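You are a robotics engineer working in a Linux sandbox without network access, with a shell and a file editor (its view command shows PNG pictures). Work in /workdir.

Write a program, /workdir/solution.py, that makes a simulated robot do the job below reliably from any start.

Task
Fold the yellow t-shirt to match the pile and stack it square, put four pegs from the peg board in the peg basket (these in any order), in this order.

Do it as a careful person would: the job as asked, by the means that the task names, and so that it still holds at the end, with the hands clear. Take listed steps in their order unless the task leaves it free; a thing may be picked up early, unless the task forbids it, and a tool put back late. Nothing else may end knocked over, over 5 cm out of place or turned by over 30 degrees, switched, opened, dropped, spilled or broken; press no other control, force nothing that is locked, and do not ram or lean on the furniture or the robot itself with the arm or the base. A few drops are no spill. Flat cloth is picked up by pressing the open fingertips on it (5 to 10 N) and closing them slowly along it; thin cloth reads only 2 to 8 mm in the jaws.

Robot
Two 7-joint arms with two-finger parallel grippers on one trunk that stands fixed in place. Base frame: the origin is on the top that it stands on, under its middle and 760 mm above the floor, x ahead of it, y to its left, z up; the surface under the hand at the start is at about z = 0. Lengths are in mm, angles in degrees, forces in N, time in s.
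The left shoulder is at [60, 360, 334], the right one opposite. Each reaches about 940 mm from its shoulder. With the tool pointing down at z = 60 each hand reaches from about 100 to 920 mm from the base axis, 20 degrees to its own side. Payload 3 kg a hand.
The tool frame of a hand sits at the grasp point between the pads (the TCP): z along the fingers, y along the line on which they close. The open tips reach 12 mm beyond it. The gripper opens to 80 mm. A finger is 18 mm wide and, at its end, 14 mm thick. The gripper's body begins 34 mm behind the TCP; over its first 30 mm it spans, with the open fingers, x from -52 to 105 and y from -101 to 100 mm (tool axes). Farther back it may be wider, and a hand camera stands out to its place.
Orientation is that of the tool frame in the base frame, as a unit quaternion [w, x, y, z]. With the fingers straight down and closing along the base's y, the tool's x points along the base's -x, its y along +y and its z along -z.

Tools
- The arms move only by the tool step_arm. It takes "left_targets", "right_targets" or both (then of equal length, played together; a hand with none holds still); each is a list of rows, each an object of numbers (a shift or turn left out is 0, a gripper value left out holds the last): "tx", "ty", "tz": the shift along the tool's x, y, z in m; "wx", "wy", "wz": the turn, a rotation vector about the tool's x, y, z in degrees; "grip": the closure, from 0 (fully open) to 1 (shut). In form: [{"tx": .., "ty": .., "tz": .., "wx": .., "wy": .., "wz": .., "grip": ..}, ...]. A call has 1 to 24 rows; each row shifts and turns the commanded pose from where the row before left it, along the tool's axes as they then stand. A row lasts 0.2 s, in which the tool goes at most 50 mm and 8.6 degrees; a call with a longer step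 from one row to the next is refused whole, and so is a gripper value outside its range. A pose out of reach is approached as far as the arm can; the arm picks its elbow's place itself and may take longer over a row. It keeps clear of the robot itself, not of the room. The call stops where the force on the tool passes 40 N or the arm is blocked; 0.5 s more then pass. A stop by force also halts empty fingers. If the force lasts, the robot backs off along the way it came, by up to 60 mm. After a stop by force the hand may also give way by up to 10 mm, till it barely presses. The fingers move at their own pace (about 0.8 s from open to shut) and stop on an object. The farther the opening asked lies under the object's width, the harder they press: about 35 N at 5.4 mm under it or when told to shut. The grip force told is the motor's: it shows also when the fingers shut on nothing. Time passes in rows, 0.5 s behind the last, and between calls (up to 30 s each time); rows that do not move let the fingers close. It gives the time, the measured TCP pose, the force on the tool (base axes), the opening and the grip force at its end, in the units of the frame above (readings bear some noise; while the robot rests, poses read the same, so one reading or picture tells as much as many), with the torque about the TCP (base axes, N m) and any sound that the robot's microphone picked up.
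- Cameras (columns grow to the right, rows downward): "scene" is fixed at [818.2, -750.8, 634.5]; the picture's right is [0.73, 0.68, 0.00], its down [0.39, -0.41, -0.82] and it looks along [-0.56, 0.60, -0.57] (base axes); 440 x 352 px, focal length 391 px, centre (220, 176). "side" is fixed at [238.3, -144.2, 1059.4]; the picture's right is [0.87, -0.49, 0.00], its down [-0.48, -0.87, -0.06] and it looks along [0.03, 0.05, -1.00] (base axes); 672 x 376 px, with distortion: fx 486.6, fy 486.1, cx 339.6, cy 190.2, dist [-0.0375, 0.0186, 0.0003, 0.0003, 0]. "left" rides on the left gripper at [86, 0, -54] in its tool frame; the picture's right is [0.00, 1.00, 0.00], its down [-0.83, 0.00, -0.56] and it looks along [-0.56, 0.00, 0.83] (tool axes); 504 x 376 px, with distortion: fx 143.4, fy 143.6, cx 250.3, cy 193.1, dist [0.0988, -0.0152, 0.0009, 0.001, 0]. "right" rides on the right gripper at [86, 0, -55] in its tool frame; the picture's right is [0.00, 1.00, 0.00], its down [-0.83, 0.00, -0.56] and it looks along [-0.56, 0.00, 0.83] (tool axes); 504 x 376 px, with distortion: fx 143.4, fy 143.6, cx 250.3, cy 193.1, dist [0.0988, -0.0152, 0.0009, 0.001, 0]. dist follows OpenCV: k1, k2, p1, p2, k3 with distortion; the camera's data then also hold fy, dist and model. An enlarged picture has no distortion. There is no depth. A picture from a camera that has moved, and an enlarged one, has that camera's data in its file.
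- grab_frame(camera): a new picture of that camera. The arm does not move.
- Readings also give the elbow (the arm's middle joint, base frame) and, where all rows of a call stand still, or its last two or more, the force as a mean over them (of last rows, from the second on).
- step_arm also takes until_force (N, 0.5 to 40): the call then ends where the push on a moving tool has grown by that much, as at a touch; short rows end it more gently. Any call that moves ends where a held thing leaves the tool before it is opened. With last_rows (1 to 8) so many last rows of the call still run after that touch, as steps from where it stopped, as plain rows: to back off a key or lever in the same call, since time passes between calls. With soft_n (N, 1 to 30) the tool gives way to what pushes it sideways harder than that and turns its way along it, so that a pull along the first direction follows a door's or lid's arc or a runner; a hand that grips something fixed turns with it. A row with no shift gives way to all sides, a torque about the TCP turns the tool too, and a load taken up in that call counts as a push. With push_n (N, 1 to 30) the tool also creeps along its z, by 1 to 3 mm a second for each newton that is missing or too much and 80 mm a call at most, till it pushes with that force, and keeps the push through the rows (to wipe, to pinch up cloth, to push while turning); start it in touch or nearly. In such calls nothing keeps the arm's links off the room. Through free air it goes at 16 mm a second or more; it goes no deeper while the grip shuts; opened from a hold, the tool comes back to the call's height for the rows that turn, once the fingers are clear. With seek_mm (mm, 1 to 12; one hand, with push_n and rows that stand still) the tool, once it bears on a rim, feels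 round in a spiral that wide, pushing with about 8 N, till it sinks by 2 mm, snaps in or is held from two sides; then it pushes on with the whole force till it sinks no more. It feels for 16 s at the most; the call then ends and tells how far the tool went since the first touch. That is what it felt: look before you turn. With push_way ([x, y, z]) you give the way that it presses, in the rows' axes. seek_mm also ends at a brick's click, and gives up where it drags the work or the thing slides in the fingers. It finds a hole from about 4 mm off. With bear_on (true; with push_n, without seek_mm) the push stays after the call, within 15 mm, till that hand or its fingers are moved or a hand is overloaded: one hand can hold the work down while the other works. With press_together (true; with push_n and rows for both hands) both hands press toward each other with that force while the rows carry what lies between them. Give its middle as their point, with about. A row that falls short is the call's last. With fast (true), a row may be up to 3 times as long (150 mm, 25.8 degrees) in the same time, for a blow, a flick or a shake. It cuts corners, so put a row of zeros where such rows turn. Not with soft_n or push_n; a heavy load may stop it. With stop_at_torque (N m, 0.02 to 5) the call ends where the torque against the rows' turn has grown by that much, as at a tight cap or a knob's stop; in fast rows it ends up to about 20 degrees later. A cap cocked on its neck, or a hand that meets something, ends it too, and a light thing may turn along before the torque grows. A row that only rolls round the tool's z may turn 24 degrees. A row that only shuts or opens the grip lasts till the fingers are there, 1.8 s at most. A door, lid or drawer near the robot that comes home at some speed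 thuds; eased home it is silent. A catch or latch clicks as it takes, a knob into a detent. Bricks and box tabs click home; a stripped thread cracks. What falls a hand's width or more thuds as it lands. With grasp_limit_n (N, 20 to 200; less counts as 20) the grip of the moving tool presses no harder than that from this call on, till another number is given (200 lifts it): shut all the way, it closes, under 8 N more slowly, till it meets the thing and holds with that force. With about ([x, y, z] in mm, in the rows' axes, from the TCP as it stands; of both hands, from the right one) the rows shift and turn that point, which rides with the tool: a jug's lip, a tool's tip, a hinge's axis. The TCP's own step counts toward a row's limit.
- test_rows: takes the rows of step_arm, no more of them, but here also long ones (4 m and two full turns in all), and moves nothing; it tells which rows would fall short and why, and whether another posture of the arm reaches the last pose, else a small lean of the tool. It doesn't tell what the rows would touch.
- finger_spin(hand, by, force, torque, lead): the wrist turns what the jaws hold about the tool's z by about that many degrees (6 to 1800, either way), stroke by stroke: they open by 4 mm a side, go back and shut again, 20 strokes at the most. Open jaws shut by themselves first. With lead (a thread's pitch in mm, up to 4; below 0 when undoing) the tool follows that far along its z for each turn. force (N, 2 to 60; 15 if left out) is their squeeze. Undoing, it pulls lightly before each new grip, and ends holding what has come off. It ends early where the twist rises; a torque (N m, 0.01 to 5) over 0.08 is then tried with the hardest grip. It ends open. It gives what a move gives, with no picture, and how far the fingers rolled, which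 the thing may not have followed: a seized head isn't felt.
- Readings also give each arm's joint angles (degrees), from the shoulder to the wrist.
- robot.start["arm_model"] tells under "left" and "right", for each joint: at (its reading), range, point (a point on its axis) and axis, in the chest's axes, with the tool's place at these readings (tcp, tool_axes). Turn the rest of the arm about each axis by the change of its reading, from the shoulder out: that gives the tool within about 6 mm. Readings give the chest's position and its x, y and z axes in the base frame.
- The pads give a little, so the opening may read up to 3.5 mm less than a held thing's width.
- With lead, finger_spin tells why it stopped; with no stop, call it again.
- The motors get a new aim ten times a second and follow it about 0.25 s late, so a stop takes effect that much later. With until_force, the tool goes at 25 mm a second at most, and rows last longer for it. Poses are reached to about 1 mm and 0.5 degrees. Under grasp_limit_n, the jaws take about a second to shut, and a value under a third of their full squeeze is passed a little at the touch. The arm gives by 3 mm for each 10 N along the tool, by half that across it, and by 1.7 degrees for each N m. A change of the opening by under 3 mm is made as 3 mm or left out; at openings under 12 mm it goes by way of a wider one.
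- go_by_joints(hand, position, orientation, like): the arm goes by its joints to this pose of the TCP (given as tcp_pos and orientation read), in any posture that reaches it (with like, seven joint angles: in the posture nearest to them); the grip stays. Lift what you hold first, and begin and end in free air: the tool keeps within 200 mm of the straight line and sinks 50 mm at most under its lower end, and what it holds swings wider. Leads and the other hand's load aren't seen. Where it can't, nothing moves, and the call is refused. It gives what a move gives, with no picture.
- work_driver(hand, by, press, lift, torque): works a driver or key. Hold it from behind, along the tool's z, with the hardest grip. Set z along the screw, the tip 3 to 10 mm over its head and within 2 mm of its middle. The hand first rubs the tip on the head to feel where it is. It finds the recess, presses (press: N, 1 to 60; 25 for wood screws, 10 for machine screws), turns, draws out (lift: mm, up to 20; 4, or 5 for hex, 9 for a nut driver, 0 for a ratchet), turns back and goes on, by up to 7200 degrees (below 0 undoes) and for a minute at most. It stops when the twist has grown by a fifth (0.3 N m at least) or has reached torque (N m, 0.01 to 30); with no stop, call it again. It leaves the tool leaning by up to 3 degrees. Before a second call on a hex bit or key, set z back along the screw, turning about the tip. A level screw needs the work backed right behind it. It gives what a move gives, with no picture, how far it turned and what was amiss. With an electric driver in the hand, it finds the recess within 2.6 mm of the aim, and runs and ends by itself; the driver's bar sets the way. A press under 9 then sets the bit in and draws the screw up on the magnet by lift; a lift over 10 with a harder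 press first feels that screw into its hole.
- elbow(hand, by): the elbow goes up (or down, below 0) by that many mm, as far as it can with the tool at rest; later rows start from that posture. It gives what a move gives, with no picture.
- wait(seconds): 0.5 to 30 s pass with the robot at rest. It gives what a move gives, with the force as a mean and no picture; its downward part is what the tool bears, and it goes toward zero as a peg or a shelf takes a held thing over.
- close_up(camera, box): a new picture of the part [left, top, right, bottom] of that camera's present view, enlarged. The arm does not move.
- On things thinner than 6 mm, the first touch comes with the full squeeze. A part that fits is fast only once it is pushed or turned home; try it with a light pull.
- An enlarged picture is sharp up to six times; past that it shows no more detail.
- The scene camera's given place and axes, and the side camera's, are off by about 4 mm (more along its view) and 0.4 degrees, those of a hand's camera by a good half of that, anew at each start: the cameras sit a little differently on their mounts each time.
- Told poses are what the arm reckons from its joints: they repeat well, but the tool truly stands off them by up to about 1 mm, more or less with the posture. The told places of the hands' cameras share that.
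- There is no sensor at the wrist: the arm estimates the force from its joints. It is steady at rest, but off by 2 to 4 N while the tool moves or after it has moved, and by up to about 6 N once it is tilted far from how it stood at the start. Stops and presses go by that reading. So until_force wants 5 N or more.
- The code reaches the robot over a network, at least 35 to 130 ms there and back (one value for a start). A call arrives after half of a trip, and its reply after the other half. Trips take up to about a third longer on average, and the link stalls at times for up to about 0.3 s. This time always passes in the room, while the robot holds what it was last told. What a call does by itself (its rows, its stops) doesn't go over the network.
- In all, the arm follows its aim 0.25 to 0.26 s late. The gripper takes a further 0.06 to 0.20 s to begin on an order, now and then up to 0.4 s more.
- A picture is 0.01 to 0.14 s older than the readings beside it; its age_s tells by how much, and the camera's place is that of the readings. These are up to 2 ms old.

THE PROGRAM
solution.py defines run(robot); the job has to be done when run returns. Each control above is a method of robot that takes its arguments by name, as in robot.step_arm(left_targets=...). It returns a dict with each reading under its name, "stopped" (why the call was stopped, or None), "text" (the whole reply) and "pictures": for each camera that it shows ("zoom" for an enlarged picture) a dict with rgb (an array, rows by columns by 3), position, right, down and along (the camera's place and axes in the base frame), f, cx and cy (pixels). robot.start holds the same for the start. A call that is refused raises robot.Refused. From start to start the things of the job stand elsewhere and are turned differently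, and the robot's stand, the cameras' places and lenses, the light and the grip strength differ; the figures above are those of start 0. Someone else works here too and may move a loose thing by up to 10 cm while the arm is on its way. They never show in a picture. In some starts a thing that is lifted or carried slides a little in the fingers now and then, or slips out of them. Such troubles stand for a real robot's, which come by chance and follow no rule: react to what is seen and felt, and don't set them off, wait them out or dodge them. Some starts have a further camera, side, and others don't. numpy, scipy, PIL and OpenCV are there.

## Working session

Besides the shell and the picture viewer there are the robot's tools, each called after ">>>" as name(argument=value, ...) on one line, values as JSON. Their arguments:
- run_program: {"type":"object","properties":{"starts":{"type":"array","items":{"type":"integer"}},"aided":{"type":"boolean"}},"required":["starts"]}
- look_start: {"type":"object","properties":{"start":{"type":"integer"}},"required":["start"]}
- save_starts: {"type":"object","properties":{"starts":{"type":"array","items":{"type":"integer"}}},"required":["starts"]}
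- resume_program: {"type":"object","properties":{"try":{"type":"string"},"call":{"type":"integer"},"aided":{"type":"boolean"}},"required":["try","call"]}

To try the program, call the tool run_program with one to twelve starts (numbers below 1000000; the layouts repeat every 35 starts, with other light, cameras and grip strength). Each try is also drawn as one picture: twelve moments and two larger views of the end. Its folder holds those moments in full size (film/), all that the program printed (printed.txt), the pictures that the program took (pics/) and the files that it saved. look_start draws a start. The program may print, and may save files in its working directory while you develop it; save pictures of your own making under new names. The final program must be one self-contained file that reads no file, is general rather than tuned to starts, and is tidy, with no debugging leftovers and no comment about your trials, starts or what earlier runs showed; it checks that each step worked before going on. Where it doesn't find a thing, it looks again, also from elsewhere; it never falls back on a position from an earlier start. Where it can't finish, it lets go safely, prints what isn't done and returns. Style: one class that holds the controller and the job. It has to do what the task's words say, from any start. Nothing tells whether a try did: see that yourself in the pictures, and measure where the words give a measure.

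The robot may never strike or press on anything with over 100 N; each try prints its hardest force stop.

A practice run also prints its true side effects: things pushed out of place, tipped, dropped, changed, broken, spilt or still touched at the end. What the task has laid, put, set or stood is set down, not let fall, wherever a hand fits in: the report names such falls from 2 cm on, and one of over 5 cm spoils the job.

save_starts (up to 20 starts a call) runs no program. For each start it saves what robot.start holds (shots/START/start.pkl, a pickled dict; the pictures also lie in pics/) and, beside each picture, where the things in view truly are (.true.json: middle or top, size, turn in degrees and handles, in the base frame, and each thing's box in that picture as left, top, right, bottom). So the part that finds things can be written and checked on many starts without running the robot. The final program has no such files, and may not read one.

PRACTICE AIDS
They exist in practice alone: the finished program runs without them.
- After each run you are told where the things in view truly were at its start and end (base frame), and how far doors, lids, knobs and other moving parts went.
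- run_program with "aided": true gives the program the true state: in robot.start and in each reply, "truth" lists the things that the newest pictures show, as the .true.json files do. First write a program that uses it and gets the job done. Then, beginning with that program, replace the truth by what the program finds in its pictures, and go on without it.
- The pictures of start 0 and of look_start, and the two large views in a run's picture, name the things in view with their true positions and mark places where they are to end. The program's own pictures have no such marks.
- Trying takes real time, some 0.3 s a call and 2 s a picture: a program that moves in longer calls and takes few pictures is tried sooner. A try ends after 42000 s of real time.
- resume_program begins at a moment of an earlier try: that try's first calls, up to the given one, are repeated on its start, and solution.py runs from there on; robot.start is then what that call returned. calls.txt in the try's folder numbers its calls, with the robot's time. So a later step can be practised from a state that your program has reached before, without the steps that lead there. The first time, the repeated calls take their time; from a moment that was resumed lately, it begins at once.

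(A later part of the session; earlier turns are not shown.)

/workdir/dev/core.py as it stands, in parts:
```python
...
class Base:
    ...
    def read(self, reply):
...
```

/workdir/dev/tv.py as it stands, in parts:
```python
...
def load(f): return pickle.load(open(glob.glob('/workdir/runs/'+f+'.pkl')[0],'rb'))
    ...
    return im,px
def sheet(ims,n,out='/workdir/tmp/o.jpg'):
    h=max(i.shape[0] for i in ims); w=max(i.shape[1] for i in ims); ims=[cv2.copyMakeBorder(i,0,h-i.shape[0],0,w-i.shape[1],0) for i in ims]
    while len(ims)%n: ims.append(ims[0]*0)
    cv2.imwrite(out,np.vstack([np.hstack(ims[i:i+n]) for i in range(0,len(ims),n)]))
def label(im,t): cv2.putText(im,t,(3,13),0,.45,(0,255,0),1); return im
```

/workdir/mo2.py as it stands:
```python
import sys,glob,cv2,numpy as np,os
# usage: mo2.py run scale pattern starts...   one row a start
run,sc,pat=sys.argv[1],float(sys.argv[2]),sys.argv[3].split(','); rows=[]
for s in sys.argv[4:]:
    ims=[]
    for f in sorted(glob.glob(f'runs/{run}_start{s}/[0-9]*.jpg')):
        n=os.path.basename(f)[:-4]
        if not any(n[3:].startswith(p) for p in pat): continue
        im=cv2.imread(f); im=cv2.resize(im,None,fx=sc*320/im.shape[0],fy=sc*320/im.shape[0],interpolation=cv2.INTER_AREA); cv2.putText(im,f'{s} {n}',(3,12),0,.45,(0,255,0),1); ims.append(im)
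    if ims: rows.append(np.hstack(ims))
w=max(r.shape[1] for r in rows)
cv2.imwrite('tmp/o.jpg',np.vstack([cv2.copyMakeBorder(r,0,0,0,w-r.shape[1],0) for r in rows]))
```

```bash
cd /workdir; ls runs/009_start1/*.jpg | xargs -n1 basename | tr '\n' ' '; python3 - <<'E'
import glob,os,cv2,numpy as np
rows=[]
for s in (0,1,3,8,16,18):
    fs=sorted(glob.glob(f'runs/009_start{s}/[0-9]*.jpg')); names=[os.path.basename(f)[3:-4] for f in fs]
    i=names.index('up')-1; ims=[]
    for f,n in zip(fs[i:],names[i:]):
        if n in('pile','carry'): continue
        im=cv2.imread(f); k=240/im.shape[0]; im=cv2.resize(im,None,fx=k,fy=k,interpolation=cv2.INTER_AREA)[:, :260]; cv2.putText(im,f'{s} {n}',(3,12),0,.45,(0,255,0),1); ims.append(im)
    rows.append(np.hstack(ims))
w=max(r.shape[1] for r in rows)
cv2.imwrite('tmp/o.jpg',np.vstack([cv2.copyMakeBorder(r,0,0,0,w-r.shape[1],0) for r in rows]))
E
```

```text
01_survey.jpg 02_c0.jpg 03_c1.jpg 04_c2.jpg 05_up.jpg 06_side.jpg 07_up.jpg 08_pile.jpg 09_strip.jpg 10_hang.jpg 11_carry.jpg 12_stack.jpg 13_stack.jpg 
```

View /workdir/tmp/o.jpg

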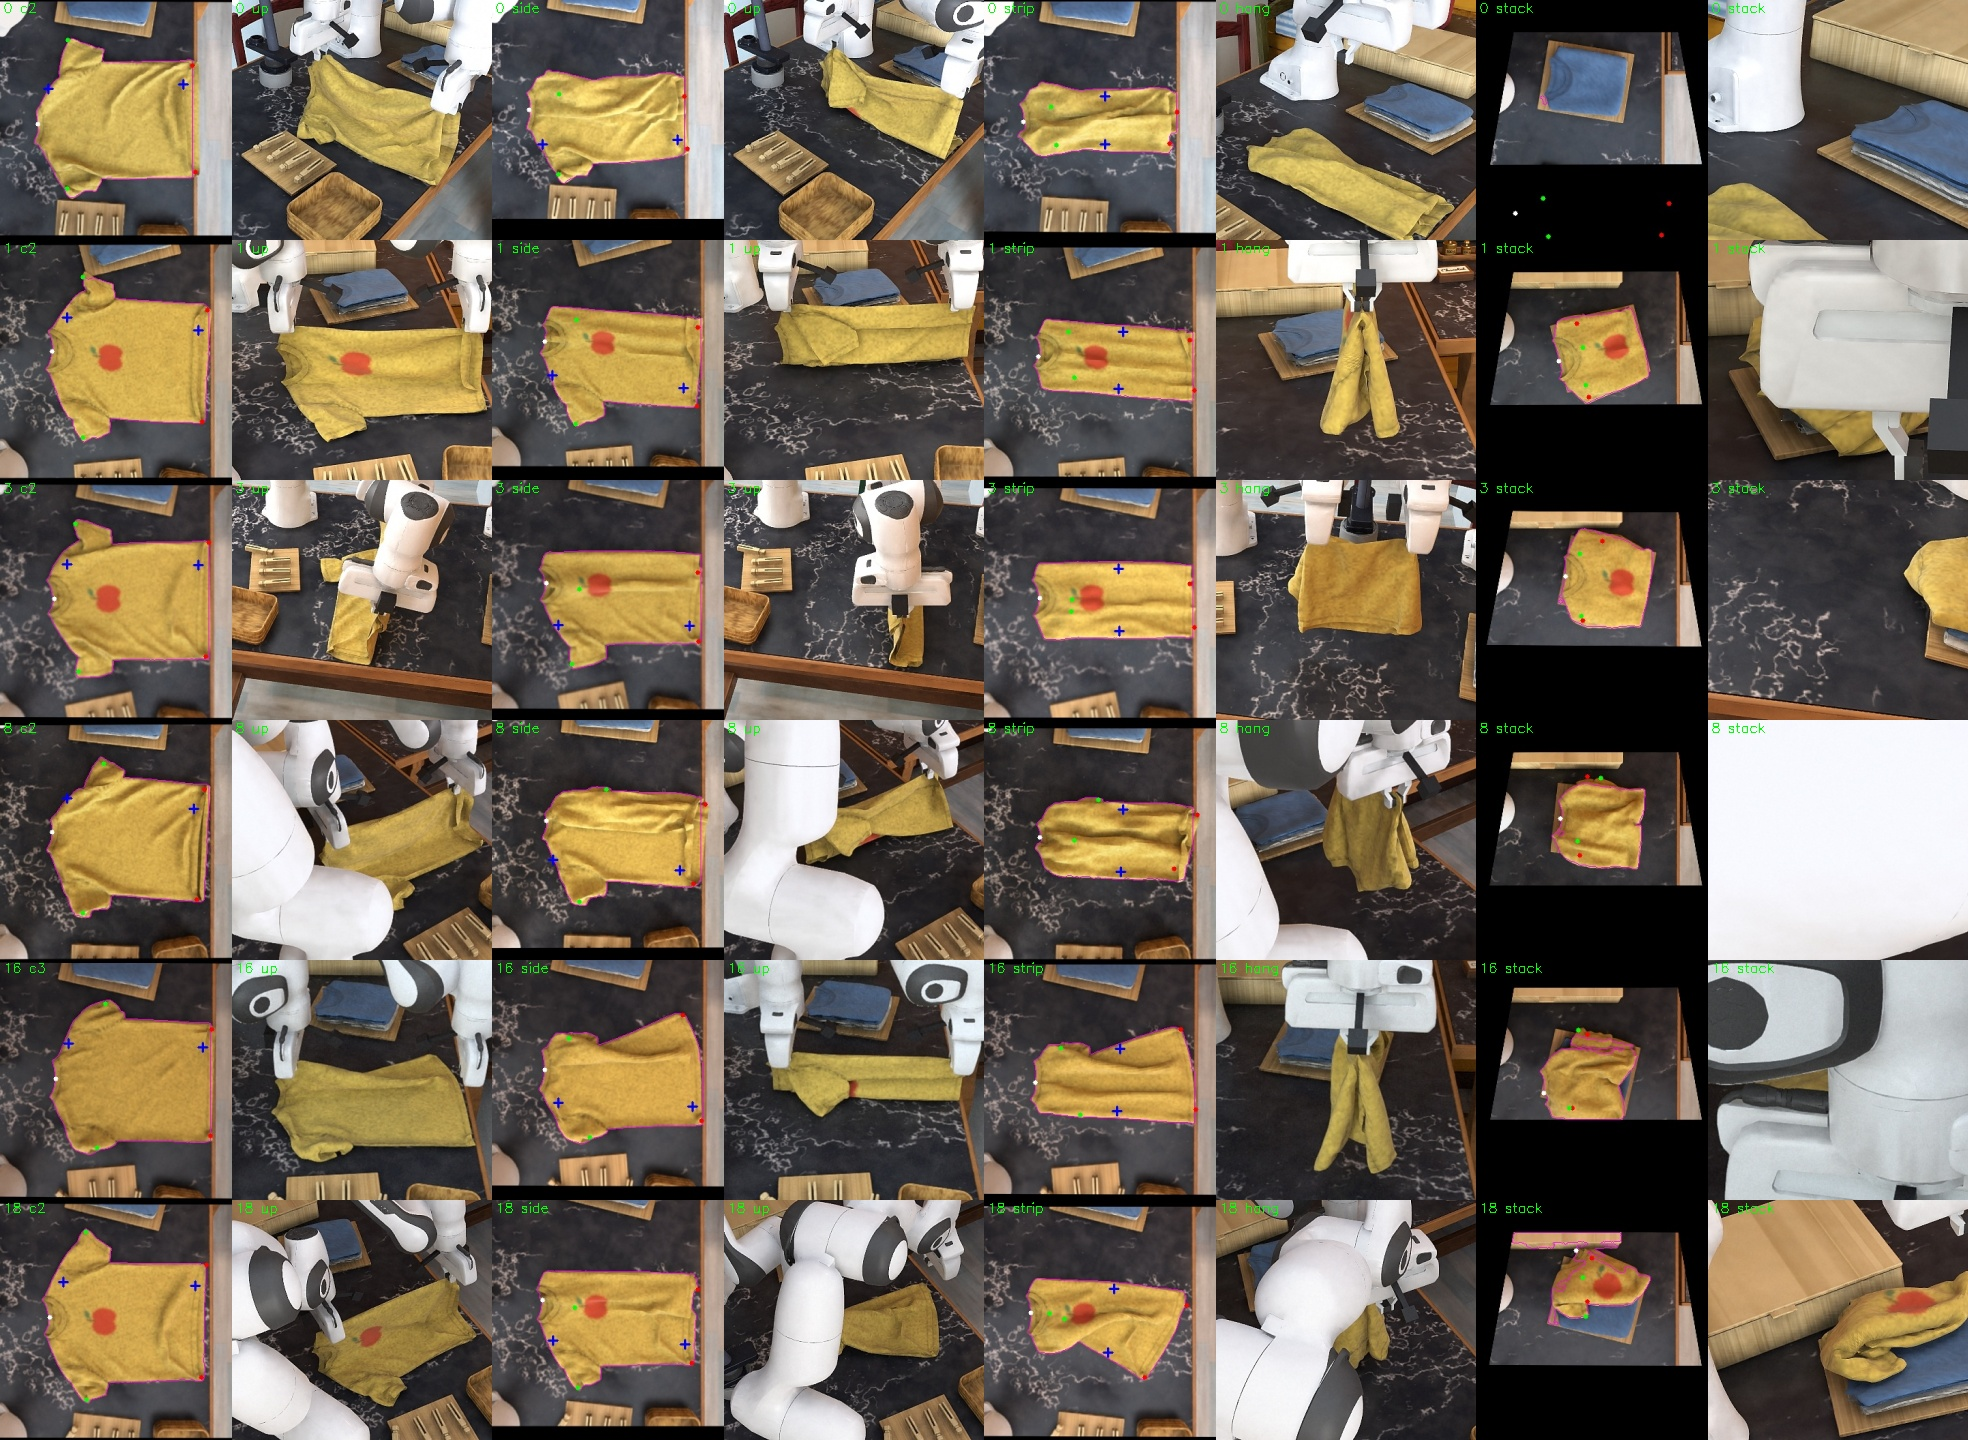

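```bash
cd /workdir; python3 - <<'E'
import glob,os,cv2,numpy as np,sys
sys.path.insert(0,'dev'); from tv import *
ims=[]
for s in (1,3,27):
    for n in ('hang','carry'):
        f=sorted(glob.glob(f'runs/009_start{s}/*_{n}.jpg'))[-1]; im=cv2.imread(f); k=340/im.shape[0]; ims.append(label(cv2.resize(im,None,fx=k,fy=k,interpolation=cv2.INTER_AREA)[:,:400].copy(),f'{s} {n}'))
    f=sorted(glob.glob(f'runs/009_start{s}/*_stack.pkl'))[0]; d=pickle.load(open(f,'rb')); t=tr(d,'yellow')
    im,px=top(d,np.array(t['centre']),0,340,340,60,1.0)
    for p,c in zip(t['own_corners'],[(0,0,255)]*2+[(0,255,0)]*2): cv2.circle(im,px(p),3,c,-1)
    ims.append(label(im,f'{s} stack'))
    f=sorted(glob.glob(f'runs/009_start{s}/*_strip.pkl')+glob.glob(f'runs/009_start{s}/*_side.pkl'))[-1]; d=pickle.load(open(f,'rb')); t=tr(d,'yellow')
    im,px=top(d,np.array(t['centre']),0,480,340,12,1.0)
    for p,c in zip(t['own_corners'],[(0,0,255)]*2+[(0,255,0)]*2): cv2.circle(im,px(p),3,c,-1)
    ims.append(label(im,f'{s} strip'))
sheet(ims,4)
E
for s in 0 1 3 8 16 18 27; do echo == $s; grep -E "MISSED|stop|TROUBLE|strip|^ *stack|Error" runs/009_start$s/log.txt | grep -v truth | cut -c1-170; done; grep -A2 push_n runs/009_start0/log.txt | tail -12 | cut -c1-170
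```

```text
== 0
    strip [367.0, 35.0] -0.1 402.1 171.8
    MISSED ['left', 'right']
    stack [240.3, 331.8] 20.5 10.9 24.3 None
== 1
    MISSED ['right']
    strip [410.8, -49.1] -4.5 412.8 189.0
    MISSED ['left']
    stack [393.1, 295.8] 14.0 223.0 211.3 {'name': 'folded blue t-shirt', 'centre': [394.0, 300.0, 41.0], 'size': [189.0, 229.0, 21.0], 'yaw': 105.0, 'tilt': 0, 'foot_top
== 3
    strip [408.2, -13.7] 0.6 415.6 203.8
    stack [408.1, 329.0] -10.5 222.7 233.2 {'name': 'folded blue t-shirt', 'centre': [413.0, 332.0, 41.0], 'size': [189.0, 229.0, 21.0], 'yaw': 79.0, 'tilt': 0, 'foot_top
== 8
    MISSED ['left']
    MISSED ['left']
    strip [412.2, -31.1] -2.0 396.8 203.8
    MISSED ['left', 'right']
    stack [392.7, 315.8] -5.0 218.2 210.4 {'name': 'folded blue t-shirt', 'centre': [382.0, 321.0, 41.0], 'size': [189.0, 229.0, 21.0], 'yaw': 84.0, 'tilt': 0, 'foot_top_
== 16
    MISSED ['right']
    MISSED ['right']
    strip [410.0, -59.0] -3.1 415.6 220.1
    MISSED ['left', 'right']
    stack [356.0, 269.3] -6.5 215.6 212.5 {'name': 'folded blue t-shirt', 'centre': [364.0, 274.0, 41.0], 'size': [189.0, 229.0, 21.0], 'yaw': 78.0, 'tilt': 0, 'foot_top_
== 18
    MISSED ['right']
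    MISSED ['right']
    strip [377.4, -46.6] -5.6 389.0 209.8
    MISSED ['left', 'right']
    stack [347.4, 403.5] -3.0 307.5 222.9 {'name': 'folded blue t-shirt', 'centre': [387.0, 327.0, 41.0], 'size': [189.0, 229.0, 21.0], 'yaw': 76.0, 'tilt': 0, 'foot_top_
== 27
    strip [385.4, -80.8] -16.2 423.4 196.2
    MISSED ['right']
    stack [363.0, 291.6] -2.0 189.9 182.6 {'name': 'folded blue t-shirt', 'centre': [387.0, 281.0, 41.0], 'size': [189.0, 229.0, 21.0], 'yaw': 83.0, 'tilt': 0, 'foot_top_
--
[1470| 78.7] {'push_n': 7} 4 R 555 -52 16 (-0 0 10) F -0 1 7 w2.8 g10 j43/29 L 194 -65 16 (0 0 9) F -2 1 7 w1.4 g35 j25/11
[1501| 80.5] {} 6 L 186 70 158 (-0 -0 2) F 1 2 2 w1.4 g35 j-21/25 R 553 83 157 (1 0 3) F -1 -1 0 w2.4 g10 j38/38
    truth 07_up [[574.0, 55.0, 9.0], [561.0, 78.0, 109.0], [242.0, -2.0, 26.0], [238.0, 70.0, 7.0]] [160.0, 73.0, 49.0] 0.3 153.0
--
[1634| 94.7] {'push_n': 7} 4 L 382 98 26 (0 -0 5) F 0 2 2 w0.0 g25 j22/17 R 381 -30 27 (0 -0 5) F 0 1 1 w0.0 g27 j27/22
    MISSED ['left', 'right']
[1653| 95.8] {} 1 L 382 98 26 (0 0 0) F -0 1 2 w39.9 g0 j22/17 R 381 -30 27 (0 0 0) F 0 1 1 w39.9 g0 j27/22
--
[1720| 99.2] {'push_n': 7} 4 L 382 98 24 (0 0 9) F -0 0 1 w0.0 g26 j22/16 R 382 -30 20 (0 -0 12) F 0 -0 1 w0.0 g25 j28/21
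[1754|102.2] {} 8 L 380 98 303 (3 -0 0) F 1 2 1 w0.0 g26 j-21/1 R 381 -30 303 (1 0 -0) F -1 0 1 w0.0 g25 j-17/41
    truth 10_hang [[574.0, 55.0, 8.0], [554.0, -28.0, 2.0], [252.0, -33.0, 1.0], [238.0, 70.0, 7.0]] [163.0, 30.0, 2.0] 0.5 45.0
```

View /workdir/tmp/o.jpg

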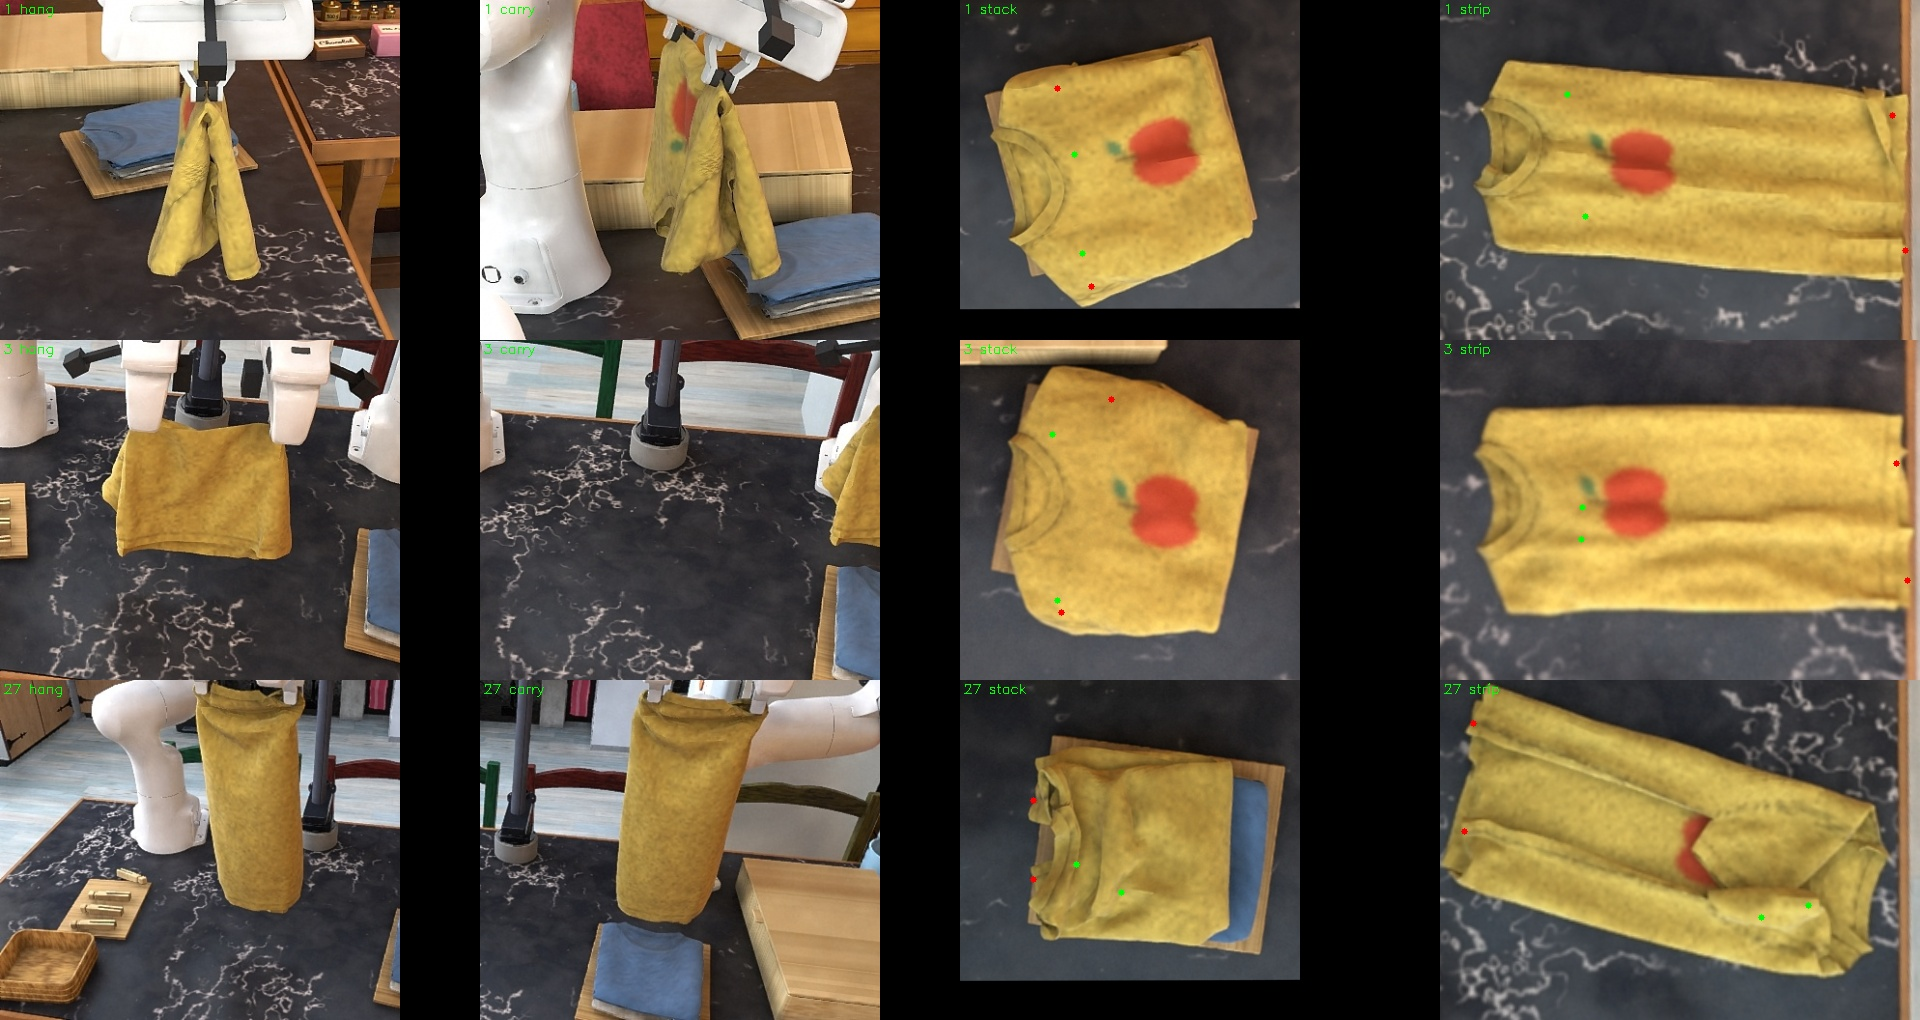

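```bash
cd /workdir; python3 - <<'E'
import re,glob
for s in (0,1,2,3,8,15,16,18,19,24,25,27):
    L=open(f'runs/009_start{s}/log.txt').read().split('\n'); prev=None; out=[]
    for i,l in enumerate(L):
        if not l.startswith('['): continue
        t=float(l.split('|')[1].split(']')[0])
        if 'push_n' in l:
            hs=re.findall(r'([LR]) (\S+) (\S+) (\S+) \(.*?\) F \S+ \S+ (\S+) w(\S+) g(\S+)',l)
            pf=dict((h,f) for h,f in re.findall(r'([LR]) \S+ \S+ \S+ \(.*?\) F \S+ \S+ (\S+)',prevl))
            out.append('%.1fs:'%(t-prev)+','.join(f'{h}z{z}F{pf.get(h)}>{F}w{w}' for h,x,y,z,F,w,g in sorted(hs)))
        prev=t; prevl=l
    print(s,' | '.join(out))
E
for s in 2 15 25; do echo == $s; grep -E "TROUBLE|MISSED|flat|truth [0-9]*_(c|end)" runs/009_start$s/log.txt | cut -c1-200; done;  python3 mo2.py 009 0.7 c,end 2 15 25
```

```text
0 2.4s:Lz19F2>6w4.9,Rz16F1>6w3.1 | 6.1s:Lz16F-0>7w3.5,Rz16F0>9w3.8 | 6.2s:Lz15F2>7w2.4,Rz15F-0>7w2.8 | 6.1s:Lz16F3>7w1.4,Rz16F1>7w2.8 | 1.8s:Lz26F1>2w0.0,Rz27F1>1w0.0 | 2.2s:Lz24F1>1w0.0,Rz20F0>1w0.0
1 6.1s:Lz15F-1>6w3.0,Rz17F1>7w6.2 | 6.2s:Lz15F0>0w2.0,Rz16F2>6w3.0 | 6.2s:Lz16F0>8w4.0,Rz15F1>7w3.0 | 6.2s:Lz14F-0>6w4.0,Rz15F1>7w0.0 | 6.4s:Rz15F0>7w4.5 | 6.2s:Lz16F-0>7w0.0,Rz17F1>7w3.2 | 3.1s:Lz16F-0>8w4.2
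2 6.1s:Lz18F3>7w7.9,Rz14F-0>7w3.4 | 6.1s:Lz17F1>7w2.2,Rz14F1>6w3.2 | 2.4s:Lz15F1>5w2.3,Rz15F-0>7w3.2
3 2.4s:Lz17F1>6w3.2,Rz16F1>7w3.8 | 2.1s:Lz16F0>8w2.0,Rz16F1>6w2.8 | 6.1s:Lz15F-0>8w3.0,Rz15F-1>7w4.0 | 6.2s:Lz15F0>6w3.8,Rz15F0>7w2.8 | 6.1s:Lz16F-1>7w2.8,Rz18F0>7w3.5
8 2.3s:Lz17F1>8w4.4,Rz15F-0>4w3.3 | 6.3s:Lz18F2>7w3.3,Rz15F1>7w2.2 | 2.0s:Lz16F1>2w0.0,Rz15F-0>6w2.2 | 6.5s:Lz16F0>7w3.5 | 6.3s:Lz15F2>7w0.0,Rz15F0>7w2.2 | 6.3s:Lz15F2>8w2.6 | 4.1s:Lz16F2>6w0.0,Rz15F-1>7w0.0 | 6.4s:Lz16F0>7w4.6,Rz15F-1>7w7.5
15 6.3s:Lz15F0>7w5.0,Rz16F-2>7w4.3 | 6.1s:Lz17F2>7w8.2,Rz14F1>7w4.0 | 6.2s:Lz17F2>7w4.0,Rz15F0>8w3.8 | 2.5s:Lz19F1>6w2.1,Rz16F1>7w4.5
16 2.4s:Lz16F-0>6w4.8,Rz14F0>6w3.2 | 6.1s:Lz16F-0>7w2.7,Rz15F1>7w2.9 | 6.2s:Lz15F0>7w2.9,Rz16F-0>7w3.2 | 6.2s:Lz15F1>7w0.8,Rz15F2>7w0.2 | 6.4s:Rz15F1>7w4.0 | 6.1s:Lz15F0>8w4.0,Rz14F2>8w0.0 | 6.3s:Rz14F1>7w3.8 | 5.8s:Lz15F-0>6w0.0,Rz16F3>6w0.0 | 6.3s:Lz15F-0>7w5.1,Rz17F1>6w5.1
18 2.7s:Lz16F1>7w2.1,Rz18F2>5w3.8 | 6.3s:Lz17F2>7w1.8,Rz16F3>8w2.8 | 3.9s:Lz15F1>8w2.4,Rz15F2>7w0.0 | 6.5s:Rz15F2>7w3.8 | 6.2s:Lz15F0>7w3.8,Rz14F2>7w0.0 | 2.8s:Rz15F3>6w0.0 | 6.3s:Lz17F2>8w0.0,Rz15F3>4w0.0 | 3.2s:Lz17F-1>7w7.7,Rz24F3>3w0.0
19 2.6s:Lz16F-0>6w6.2,Rz16F1>7w3.6 | 2.0s:Lz15F-1>6w2.6,Rz16F0>7w2.3 | 6.1s:Lz15F-0>8w3.6,Rz15F-1>7w2.9
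24 2.6s:Lz15F1>6w3.4,Rz17F0>7w6.4 | 6.2s:Lz17F3>7w1.8,Rz15F-0>6w4.3 | 2.2s:Lz16F1>7w3.2,Rz15F1>7w2.1
25 6.2s:Lz16F2>6w2.1,Rz16F-0>9w6.9
27 2.0s:Lz18F1>6w4.2,Rz16F1>6w3.6 | 2.4s:Lz17F1>7w1.8,Rz16F-1>7w3.1 | 2.2s:Lz16F0>6w2.1,Rz15F-0>5w2.1 | 6.2s:Lz16F0>6w2.9,Rz15F-1>8w3.1 | 6.2s:Lz17F1>7w4.7,Rz17F1>7w0.0 | 2.4s:Rz18F-0>5w4.2
== 2
    truth 02_c0 [[315.0, -55.0, 2.0], [370.0, -49.0, 1.0], [422.0, -149.0, 1.0], [326.0, 28.0, 1.0]] [473.0, -74.0, 4.0] 0.2 98.0
    truth 03_c1 [[325.0, 97.0, 4.0], [395.0, -197.0, 3.0], [609.0, -216.0, 1.0], [573.0, 218.0, 1.0]] [554.0, -22.0, 2.0] 0.6 34.0
    TROUBLE stopped in row 1 (right hand): the held thing left the tool; the commanded pose is now the measured one
    truth 04_c2 [[522.0, -33.0, 10.0], [398.0, -93.0, 1.0], [223.0, 24.0, 1.0], [361.0, -40.0, 1.0]] [171.0, 61.0, 11.0] 0.3 63.0
    truth 05_c3 [[630.0, -262.0, 1.0], [374.0, -194.0, 13.0], [374.0, 130.0, 3.0], [533.0, 8.0, 1.0]] [588.0, 186.0, 7.0] 0.7 37.0
    TROUBLE a hand cannot get to its place
    truth 06_c4 [[630.0, -262.0, 1.0], [374.0, -194.0, 13.0], [374.0, 130.0, 3.0], [533.0, 8.0, 1.0]] [588.0, 186.0, 7.0] 0.7 37.0
    TROUBLE a hand cannot get to its place
    truth 07_end [[630.0, -262.0, 1.0], [374.0, -194.0, 13.0], [374.0, 130.0, 3.0], [533.0, 8.0, 1.0]] [588.0, 186.0, 7.0] 0.7 37.0
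== 15
    truth 02_c0 [[439.0, -15.0, 2.0], [384.0, -21.0, 1.0], [332.0, 79.0, 1.0], [428.0, -98.0, 1.0]] [281.0, 4.0, 4.0] 0.2 98.0
    TROUBLE stopped in row 5 (left hand): the held thing left the tool; the commanded pose is now the measured one
    truth 03_c1 [[373.0, -39.0, 1.0], [314.0, -8.0, 2.0], [297.0, 31.0, 1.0], [503.0, -16.0, 6.0]] [305.0, -5.0, 26.0] 0.2 67.0
    truth 04_c2 [[402.0, -183.0, 5.0], [300.0, 21.0, 1.0], [521.0, 165.0, 23.0], [586.0, -203.0, 6.0]] [559.0, 34.0, 6.0] 0.7 41.0
    flat? 221.5 424.2 325.8 area 121164 red 3156.0
    truth 05_c3 [[560.0, -130.0, 11.0], [593.0, 89.0, 15.0], [312.0, 166.0, 1.0], [344.0, -257.0, 20.0]] [254.0, -67.0, 4.0] 0.8 30.0
    truth 06_end [[623.0, -157.0, 8.0], [426.0, -131.0, 1.0], [421.0, 181.0, 11.0], [454.0, -58.0, 14.0]] [583.0, 161.0, 20.0] 0.5 45.0
== 25
    truth 02_c0 [[439.0, -65.0, 2.0], [384.0, -71.0, 1.0], [332.0, 29.0, 1.0], [428.0, -148.0, 1.0]] [281.0, -46.0, 4.0] 0.2 98.0
    truth 03_c1 [[237.0, 268.0, 2.0], [246.0, 96.0, 11.0], [585.0, 192.0, 12.0], [221.0, 250.0, 9.0]] [360.0, 108.0, 5.0] 0.3 68.0
    TROUBLE a hand cannot get to its place
    truth 04_c2 [[237.0, 268.0, 2.0], [246.0, 96.0, 11.0], [585.0, 192.0, 12.0], [221.0, 250.0, 9.0]] [360.0, 108.0, 5.0] 0.3 68.0
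    TROUBLE a hand cannot get to its place
    truth 05_c3 [[237.0, 268.0, 2.0], [246.0, 96.0, 11.0], [585.0, 192.0, 12.0], [221.0, 250.0, 9.0]] [360.0, 108.0, 5.0] 0.3 68.0
    TROUBLE a hand cannot get to its place
    truth 06_c4 [[237.0, 268.0, 2.0], [246.0, 96.0, 11.0], [585.0, 192.0, 12.0], [221.0, 250.0, 9.0]] [360.0, 108.0, 5.0] 0.3 68.0
    TROUBLE a hand cannot get to its place
    truth 07_end [[237.0, 268.0, 2.0], [246.0, 96.0, 11.0], [585.0, 192.0, 12.0], [221.0, 250.0, 9.0]] [360.0, 108.0, 5.0] 0.3 68.0
```

View /workdir/tmp/o.jpg

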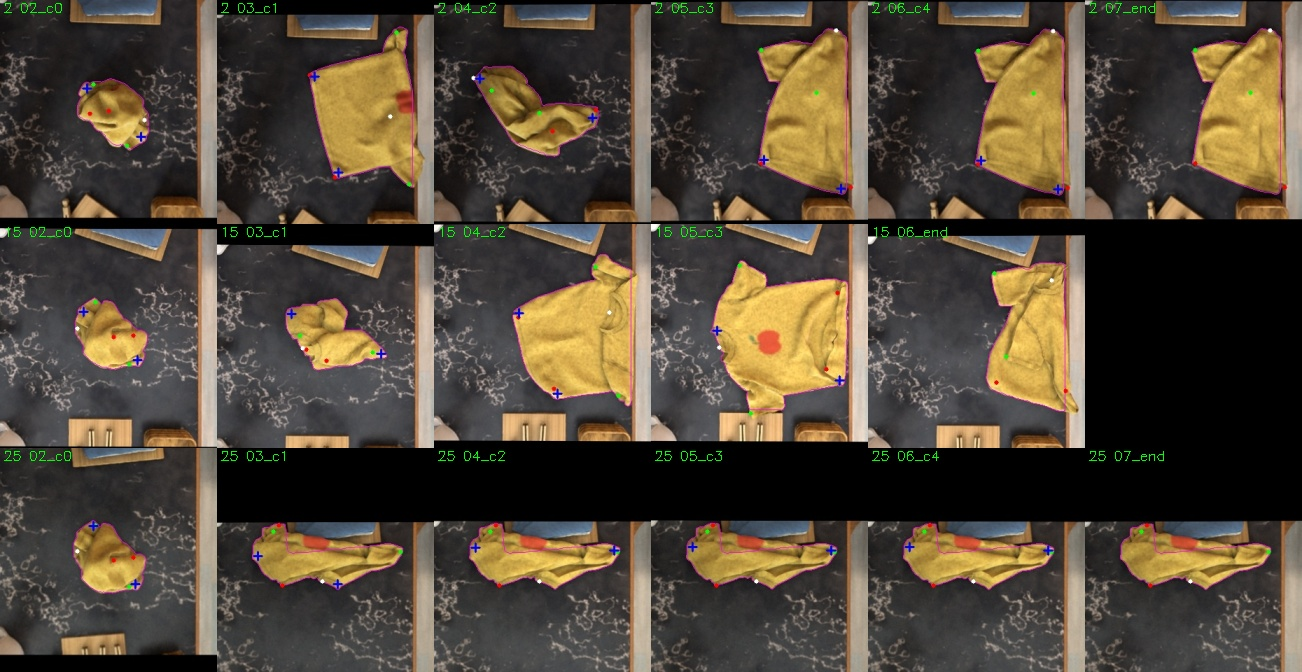

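```bash
cd /workdir; grep '^\[' runs/009_start25/log.txt | sed -n 4,12p | cut -c1-200; grep -E '^\[|^ +\[' runs/009_start2/log.txt | tail -22 | cut -c1-330 | head -9; python3 - <<'E'
import glob,pickle,json
seen={}
for f in glob.glob('runs/00[6-9]_start*/*.pkl'):
    d=pickle.load(open(f,'rb')); T=d['truth'] if isinstance(d,dict) else d[1]; s=int(f.split('start')[1].split('/')[0])
    for t in T or []:
        if 'centre' in t and (t['name'].startswith('folded blue') or 'tea' in t['name']): seen.setdefault(s,{})[t['name']]=(t['centre'],t.get('size'),t.get('yaw'))
for f in glob.glob('shots/*/pics/*.true.json'):
    s=int(f.split('/')[1]); T=json.load(open(f)); T=T if isinstance(T,list) else T.get('things',[])
    for t in T:
        if 'centre' in t and (t['name'].startswith('folded blue') or 'tea' in t['name']): seen.setdefault(s,{})[t['name']]=(t['centre'],t.get('size'),t.get('yaw'))
for s in sorted(seen): print(s,{k[:18]:v for k,v in seen[s].items()})
E
```

```text
[ 223| 11.7] {'push_n': 7} 4 L 327 24 16 (-0 0 8) F 0 1 6 w2.1 g31 j23/4 R 447 -139 16 (-1 -0 8) F 1 -3 9 w6.9 g5 j25/4
[ 290| 14.1] {'fast': True} 8 L 240 82 477 (0 -0 3) F 0 1 -0 w1.9 g31 j-41/8 R 240 -121 476 (0 0 4) F 0 -3 -2 w6.6 g3 j-50/18
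[ 458| 19.5] {'until_force': 6} 24 L 241 199 478 (-1 2 -0) F 0 -0 -1 w1.9 g31 j-57/0 R 240 -238 477 (0 -2 0) F 1 0 -2 w6.6 g4 j-62/5
[ 528| 21.8] {'until_force': 6} 12 L 240 232 477 (-0 29 0) F -1 2 2 w1.9 g31 j-61/-3 R 240 -271 477 (0 -28 1) F -1 -3 -3 w0.0 g22 j-65/1
[ 644| 25.3] {'fast': True} 14 L 577 183 70 (2 2 0) F -3 1 0 w1.9 g31 j26/-13 R 579 -262 70 (-0 -1 -0) F -1 -3 -1 w0.0 g22 j23/-3
[ 681| 26.5] {} 1 L 577 183 69 (0 0 0) F -3 1 0 w36.0 g0 j26/-13 R 579 -262 70 (-0 0 0) F -0 -4 -1 w36.0 g0 j23/-3
[ 696| 28.9] {'fast': True} 8 L 341 -50 560 (-1 1 0) F 0 1 1 w40.0 g0 j0/5 R 399 -400 341 (1 0 -1) F -0 -1 -1 w40.0 g0 j-38/-10
[ 707| 32.0] {'fast': True} 6 L 256 178 140 (-0 1 -0) F -1 1 -0 w36.0 g0 j-10/-11 R 405 32 164 (-1 68 -24) F -1 -3 -1 w36.0 g0 j10/10
[ 711| 33.8] {} 1 L 254 180 141 (1 -1 -0) F -1 0 0 w36.0 g0 j-10/-11 R 405 32 165 (-0 0 -0) F -1 -3 -1 w36.0 g0 j10/10
[ 962| 39.6] {'fast': True} 8 L 259 116 488 (1 1 2) F 0 2 -1 w2.2 g26 j-43/1 R 261 -162 487 (-1 -2 3) F -1 1 1 w3.1 g4 j-51/11
[1000| 41.6] {'until_force': 6} 7 L 258 147 488 (-0 0 -0) F 1 2 -1 w2.2 g25 j-48/0 R 261 -194 488 (0 1 0) F -2 -0 0 w1.6 g0 j-54/8
[1014| 42.2] {} 20 L 241 142 484 (364 -38 -458) F 2 3 -1 w2.2 g26 j-49/1 R 238 -188 484 (349 -10 -458) F -1 0 -0 w0.0 g21 j-57/9
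[1092| 45.8] {'fast': True} 15 L 469 -48 59 (1 0 1) F -0 3 2 w2.2 g26 j30/2 R 400 -400 339 (0 0 1) F -0 1 1 w40.0 g0 j-39/-17
[1117| 46.9] {} 1 L 469 -47 59 (-0 -1 0) F 0 2 2 w36.1 g0 j30/2 R 400 -400 339 (0 0 0) F -0 1 1 w36.0 g0 j-39/-17
[1143| 48.9] {'fast': True} 7 L 338 -56 560 (2 -0 -0) F 2 1 -0 w40.2 g0 j1/13 R 400 -399 341 (-0 -1 -1) F -1 1 0 w40.0 g0 j-39/-17
[1150| 51.6] {'fast': True} 6 L 204 60 141 (2 -1 -1) F 2 2 -0 w36.1 g0 j-14/20 R 511 -55 140 (-0 1 0) F -2 0 0 w36.0 g0 j16/-6
[1186| 53.7] {} 4 L 191 58 24 (0 1 0) F 2 1 1 w36.1 g0 j16/0 R 512 -55 24 (-0 1 0) F -2 0 -0 w36.0 g0 j32/-4
[1242| 56.1] {'push_n': 7} 4 L 191 58 15 (-0 -0 9) F -0 3 5 w2.3 g26 j18/-3 R 513 -54 15 (-1 -1 9) F -1 -1 7 w3.2 g27 j33/-3
0 {'folded blue t-shir': ([347.0, 385.0, 41.0], [189.0, 229.0, 21.0], 81.0), 'wooden tea box lid': ([200.0, 714.0, 71.0], None, None), 'wooden tea box': ([200.0, 715.0, 34.0], [400.0, 260.0, 67.0], 0.0)}
1 {'folded blue t-shir': ([394.0, 300.0, 41.0], [189.0, 229.0, 21.0], 105.0), 'wooden tea box lid': ([250.0, 614.0, 71.0], None, None), 'wooden tea box': ([250.0, 615.0, 34.0], [400.0, 260.0, 67.0], 0.0)}
2 {'folded blue t-shir': ([391.0, 307.0, 41.0], [189.0, 229.0, 21.0], 89.0), 'wooden tea box lid': ([250.0, 614.0, 71.0], None, None)}
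3 {'folded blue t-shir': ([413.0, 332.0, 41.0], [189.0, 229.0, 21.0], 79.0), 'wooden tea box lid': ([250.0, 614.0, 71.0], None, None), 'wooden tea box': ([250.0, 615.0, 34.0], [400.0, 260.0, 67.0], 0.0)}
4 {'folded blue t-shir': ([370.0, 366.0, 41.0], [189.0, 229.0, 21.0], 104.0)}
6 {'folded blue t-shir': ([432.0, 319.0, 41.0], [189.0, 229.0, 21.0], 108.0), 'wooden tea box lid': ([250.0, 614.0, 71.0], None, None), 'wooden tea box': ([250.0, 615.0, 34.0], [400.0, 260.0, 67.0], 0.0)}
8 {'folded blue t-shir': ([382.0, 321.0, 41.0], [189.0, 229.0, 21.0], 84.0), 'wooden tea box lid': ([250.0, 614.0, 71.0], None, None), 'wooden tea box': ([250.0, 615.0, 34.0], [400.0, 260.0, 67.0], 0.0)}
9 {'folded blue t-shir': ([320.0, 387.0, 41.0], [189.0, 229.0, 21.0], 73.0)}
10 {'folded blue t-shir': ([428.0, 373.0, 41.0], [189.0, 229.0, 21.0], 81.0)}
14 {'folded blue t-shir': ([401.0, 284.0, 41.0], [189.0, 229.0, 21.0], 84.0)}
15 {'folded blue t-shir': ([426.0, 332.0, 41.0], [189.0, 229.0, 21.0], 73.0)}
16 {'folded blue t-shir': ([364.0, 274.0, 41.0], [189.0, 229.0, 21.0], 78.0), 'wooden tea box lid': ([250.0, 614.0, 71.0], None, None), 'wooden tea box': ([250.0, 615.0, 34.0], [400.0, 260.0, 67.0], 0.0)}
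18 {'folded blue t-shir': ([387.0, 327.0, 41.0], [189.0, 229.0, 21.0], 76.0), 'wooden tea box lid': ([250.0, 614.0, 71.0], None, None), 'wooden tea box': ([250.0, 615.0, 34.0], [400.0, 260.0, 67.0], 0.0)}
19 {'folded blue t-shir': ([406.0, 273.0, 41.0], [189.0, 229.0, 21.0], 79.0), 'wooden tea box lid': ([250.0, 614.0, 71.0], None, None)}
20 {'folded blue t-shir': ([427.0, 318.0, 41.0], [189.0, 229.0, 21.0], 81.0), 'wooden tea box lid': ([250.0, 614.0, 71.0], None, None)}
21 {'folded blue t-shir': ([378.0, 377.0, 41.0], [189.0, 229.0, 21.0], 107.0)}
23 {'folded blue t-shir': ([381.0, 342.0, 41.0], [189.0, 229.0, 21.0], 92.0), 'wooden tea box lid': ([250.0, 614.0, 71.0], None, None)}
24 {'folded blue t-shir': ([369.0, 343.0, 41.0], [189.0, 229.0, 21.0], 121.0)}
25 {'folded blue t-shir': ([390.0, 309.0, 41.0], [189.0, 229.0, 21.0], 96.0)}
26 {'folded blue t-shir': ([395.0, 399.0, 41.0], [189.0, 229.0, 21.0], 66.0)}
27 {'folded blue t-shir': ([387.0, 281.0, 41.0], [189.0, 229.0, 21.0], 83.0)}
28 {'folded blue t-shir': ([392.0, 283.0, 41.0], [189.0, 229.0, 21.0], 77.0), 'wooden tea box lid': ([250.0, 614.0, 71.0], None, None)}
29 {'folded blue t-shir': ([401.0, 309.0, 41.0], [189.0, 229.0, 21.0], 82.0)}
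30 {'folded blue t-shir': ([428.0, 273.0, 41.0], [189.0, 229.0, 21.0], 120.0), 'wooden tea box lid': ([250.0, 614.0, 71.0], None, None)}
31 {'folded blue t-shir': ([363.0, 368.0, 41.0], [189.0, 229.0, 21.0], 84.0)}
36 {'folded blue t-shir': ([394.0, 300.0, 41.0], [189.0, 229.0, 21.0], 105.0)}
37 {'folded blue t-shir': ([391.0, 307.0, 41.0], [189.0, 229.0, 21.0], 89.0)}
```

```bash
cd /workdir; grep -n "push_n" dev/e[1-4].py | cut -c1-220; python3 - <<'E'
import re,glob,collections
for run in ('005','007','008','009'):
  for f in sorted(glob.glob(f'runs/{run}_start*/log.txt'))[:12]:
    L=open(f).read().split('\n'); prev=0; out=[]
    for i,l in enumerate(L):
        if not l.startswith('['): continue
        try: t=float(l.split('|')[1].split(']')[0])
        except: continue
        if 'push_n' in l:
            hs=re.findall(r'([LR]) \S+ \S+ (\S+) \(.*?\) F \S+ \S+ (\S+) w(\S+) g(\S+)',l)
            out.append('%.1f:'%(t-prev)+','.join(f'w{w}g{g}' for h,z,F,w,g in sorted(hs)))
        prev=t
    if run!='005': print(f[5:-8],' '.join(out)[:210])
E
```

```text
dev/e2.py:19:    r=b.call('step_arm', **{h+'_targets':rows}, push_n=7); b.log('pinch'); print(r['text'])
dev/e4.py:32:        s.play({h: [(*s.aim[h], g) for g in (0.5, 0.5, 0.65, 0.8, 1.0)] for h in spots}, push_n=7)
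007_start0 7.0:w7.0g7,w39.9g0 3.2:w6.6g6,w2.4g32 7.0:w5.6g5,w2.4g32 1.8:w0.0g25,w0.0g28
007_start1 7.4:w40.0g0,w7.0g4 3.2:w2.5g33,w4.2g33 1.0:w2.5g33,w39.5g0 2.0:w0.0g23,w0.0g26
007_start10 7.6:w40.0g0,w7.5g4 2.7:w3.5g35,w4.0g34 0.8:w3.5g35,w40.0g0
007_start2 7.1:w7.2g6,w40.0g0 6.9:w6.1g3,w8.1g6 2.9:w3.4g26,w4.2g26 7.1:w2.2g26,w5.3g4
007_start21 7.0:w5.5g4,w40.0g0 7.4:w3.5g37,w3.5g37 7.0:w7.0g10,w3.5g37 2.0:w0.0g29,w0.0g26
007_start24 7.0:w40.0g0,w7.4g8 7.0:w7.1g8,w6.7g6 2.6:w6.3g5,w2.9g30 7.2:w7.1g4,w2.2g30
007_start26 2.8:w39.9g0,w2.7g18 7.2:w5.7g3,w2.7g18 7.2:w5.1g2,w7.8g4 7.4:w6.9g4,w8.7g16
007_start31 3.2:w2.8g37,w40.0g0 7.2:w2.5g36,w6.2g6 7.4:w6.2g4,w5.9g4 2.8:w3.6g37,w3.1g37
007_start4 3.6:w40.0g0,w2.4g40 2.8:w3.4g40,w2.4g40 3.7:w3.4g40,w2.4g39 3.2:w3.5g40,w3.4g40
007_start9 2.8:w3.0g21,w39.9g0 7.2:w2.7g20,w7.2g3 7.4:w6.3g3,w4.5g21 7.0:w6.9g2,w6.3g2
008_start0 6.2:w7.7g4,w3.1g35 6.2:w3.8g12,w3.8g10 2.6:w3.8g35,w3.1g35 6.2:w3.1g7,w2.8g8 6.1:w2.4g7,w2.8g5 3.1:w1.8g35,w3.1g34
008_start1 6.2:w3.2g29,w7.5g4 2.2:w2.0g33,w2.2g33 6.2:w2.0g32,w2.8g6 6.2:w4.0g9,w3.5g33 2.4:w4.5g33,w2.5g34 2.4:w3.5g33,w3.0g33 2.6:w2.5g33,w4.2g33 4.4:w4.5g33,w2.2g33
008_start10 2.8:w4.8g35,w4.2g35 6.2:w1.5g35,w4.5g11 3.5:w2.0g35,w1.8g35 2.6:w4.0g35,w3.0g35 6.2:w3.0g12,w2.5g14 6.1:w3.5g11,w2.5g35
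008_start2 7.7:w4.9g26,w4.2g8 11.6:w5.1g4,w2.2g26 8.8:w3.1g22,w3.6g26 9.0:w3.8g26,w2.3g13 3.0:w3.2g26,w3.6g26 11.6:w3.1g26,w6.2g3
008_start21 2.2:w2.3g37,w3.2g37 6.3:w0.9g0,w4.1g37 6.2:w3.2g37,w8.7g4 2.0:w3.5g37,w2.3g37 3.0:w2.6g37,w3.5g37 6.4:w0.0g1,w3.2g7
008_start24 7.0:w3.9g11,w6.6g16 6.6:w2.2g30,w2.5g30 2.8:w2.4g30,w2.4g30 6.8:w2.2g15,w2.0g14 8.0:w2.1g13,w2.9g15 7.0:w2.8g30,w2.1g30 5.0:w3.6g30,w3.2g20 4.2:w2.0g9,w2.7g30
008_start26 3.6:w6.3g12,w4.5g20 7.0:w8.4g3,w3.0g8 3.9:w19.8g0,w19.8g0 12.4:w2.7g8,w2.1g7 8.0:w2.4g11,w0.0g3 7.4:w2.7g7,w8.1g11
008_start3 2.6:w3.0g24,w4.0g23 2.0:w2.0g24,w2.8g24 2.5:w4.0g24,w2.5g24 6.2:w3.2g24,w4.0g9 2.7:w3.2g24,w4.0g24
008_start31 7.4:w3.6g8,w4.2g37 7.6:w3.6g37,w2.8g10
008_start4 2.5:w3.5g40,w2.3g40 3.2:w2.4g40,w1.8g40 6.1:w0.7g40,w2.8g12 6.1:w2.9g40,w5.6g7 6.1:w7.6g7,w0.0g31 2.7:w3.6g40,w2.1g37
008_start6 6.2:w2.7g20,w7.8g3 6.2:w2.7g7,w3.2g10 6.2:w2.4g7,w3.8g6 2.7:w3.8g20,w2.4g20 6.2:w1.9g20,w4.6g6 4.2:w0.0g17,w2.4g20 5.0:w2.4g20,w2.7g20
008_start9 3.4:w3.9g21,w5.1g15 7.2:w5.1g21,w3.3g6 8.0:w3.6g3,w1.8g4 7.4:w3.3g20,w3.0g6 7.3:w3.6g21,w3.3g12 11.6:w7.5g2,w7.2g3 7.4:w3.3g21,w8.1g3 7.5:w3.0g4,w4.2g5 4.2:w1.5g21,w0.0g16
009_start0 2.4:w4.9g35,w3.1g35 6.1:w3.5g35,w3.8g10 6.2:w2.4g6,w2.8g35 6.1:w1.4g35,w2.8g10 1.8:w0.0g25,w0.0g27 2.2:w0.0g26,w0.0g25
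009_start1 6.1:w3.0g33,w6.2g8 6.2:w2.0g33,w3.0g8 6.2:w4.0g8,w3.0g9 6.2:w4.0g10,w0.0g26 6.4:w4.5g8 6.2:w0.0g26,w3.2g6 3.1:w4.2g33
009_start15 6.3:w5.0g3,w4.3g23 6.1:w8.2g4,w4.0g23 6.2:w4.0g8,w3.8g5 2.5:w2.1g23,w4.5g23
009_start16 2.4:w4.8g40,w3.2g44 6.1:w2.7g44,w2.9g8 6.2:w2.9g15,w3.2g12 6.2:w0.8g2,w0.2g1 6.4:w4.0g13 6.1:w4.0g12,w0.0g33 6.3:w3.8g12 5.8:w0.0g30,w0.0g32 6.3:w5.1g6,w5.1g6
009_start18 2.7:w2.1g21,w3.8g21 6.3:w1.8g21,w2.8g7 3.9:w2.4g21,w0.0g17 6.5:w3.8g6 6.2:w3.8g8,w0.0g16 2.8:w0.0g16 6.3:w0.0g16,w0.0g16 3.2:w7.7g14,w0.0g15
009_start19 2.6:w6.2g16,w3.6g21 2.0:w2.6g21,w2.3g21 6.1:w3.6g8,w2.9g21
009_start2 6.1:w7.9g7,w3.4g22 6.1:w2.2g26,w3.2g4 2.4:w2.3g26,w3.2g27
009_start24 2.6:w3.4g30,w6.4g21 6.2:w1.8g30,w4.3g10 2.2:w3.2g30,w2.1g30
009_start25 6.2:w2.1g31,w6.9g5
009_start27 2.0:w4.2g38,w3.6g38 2.4:w1.8g38,w3.1g38 2.2:w2.1g38,w2.1g38 6.2:w2.9g6,w3.1g9 6.2:w4.7g12,w0.0g30 2.4:w4.2g38
009_start3 2.4:w3.2g24,w3.8g23 2.1:w2.0g24,w2.8g24 6.1:w3.0g4,w4.0g8 6.2:w3.8g6,w2.8g24 6.1:w2.8g5,w3.5g24
009_start8 2.3:w4.4g32,w3.3g36 6.3:w3.3g10,w2.2g36 2.0:w0.0g25,w2.2g36 6.5:w3.5g13 6.3:w0.0g1,w2.2g36 6.3:w2.6g5 4.1:w0.0g28,w0.0g28 6.4:w4.6g12,w7.5g4
```

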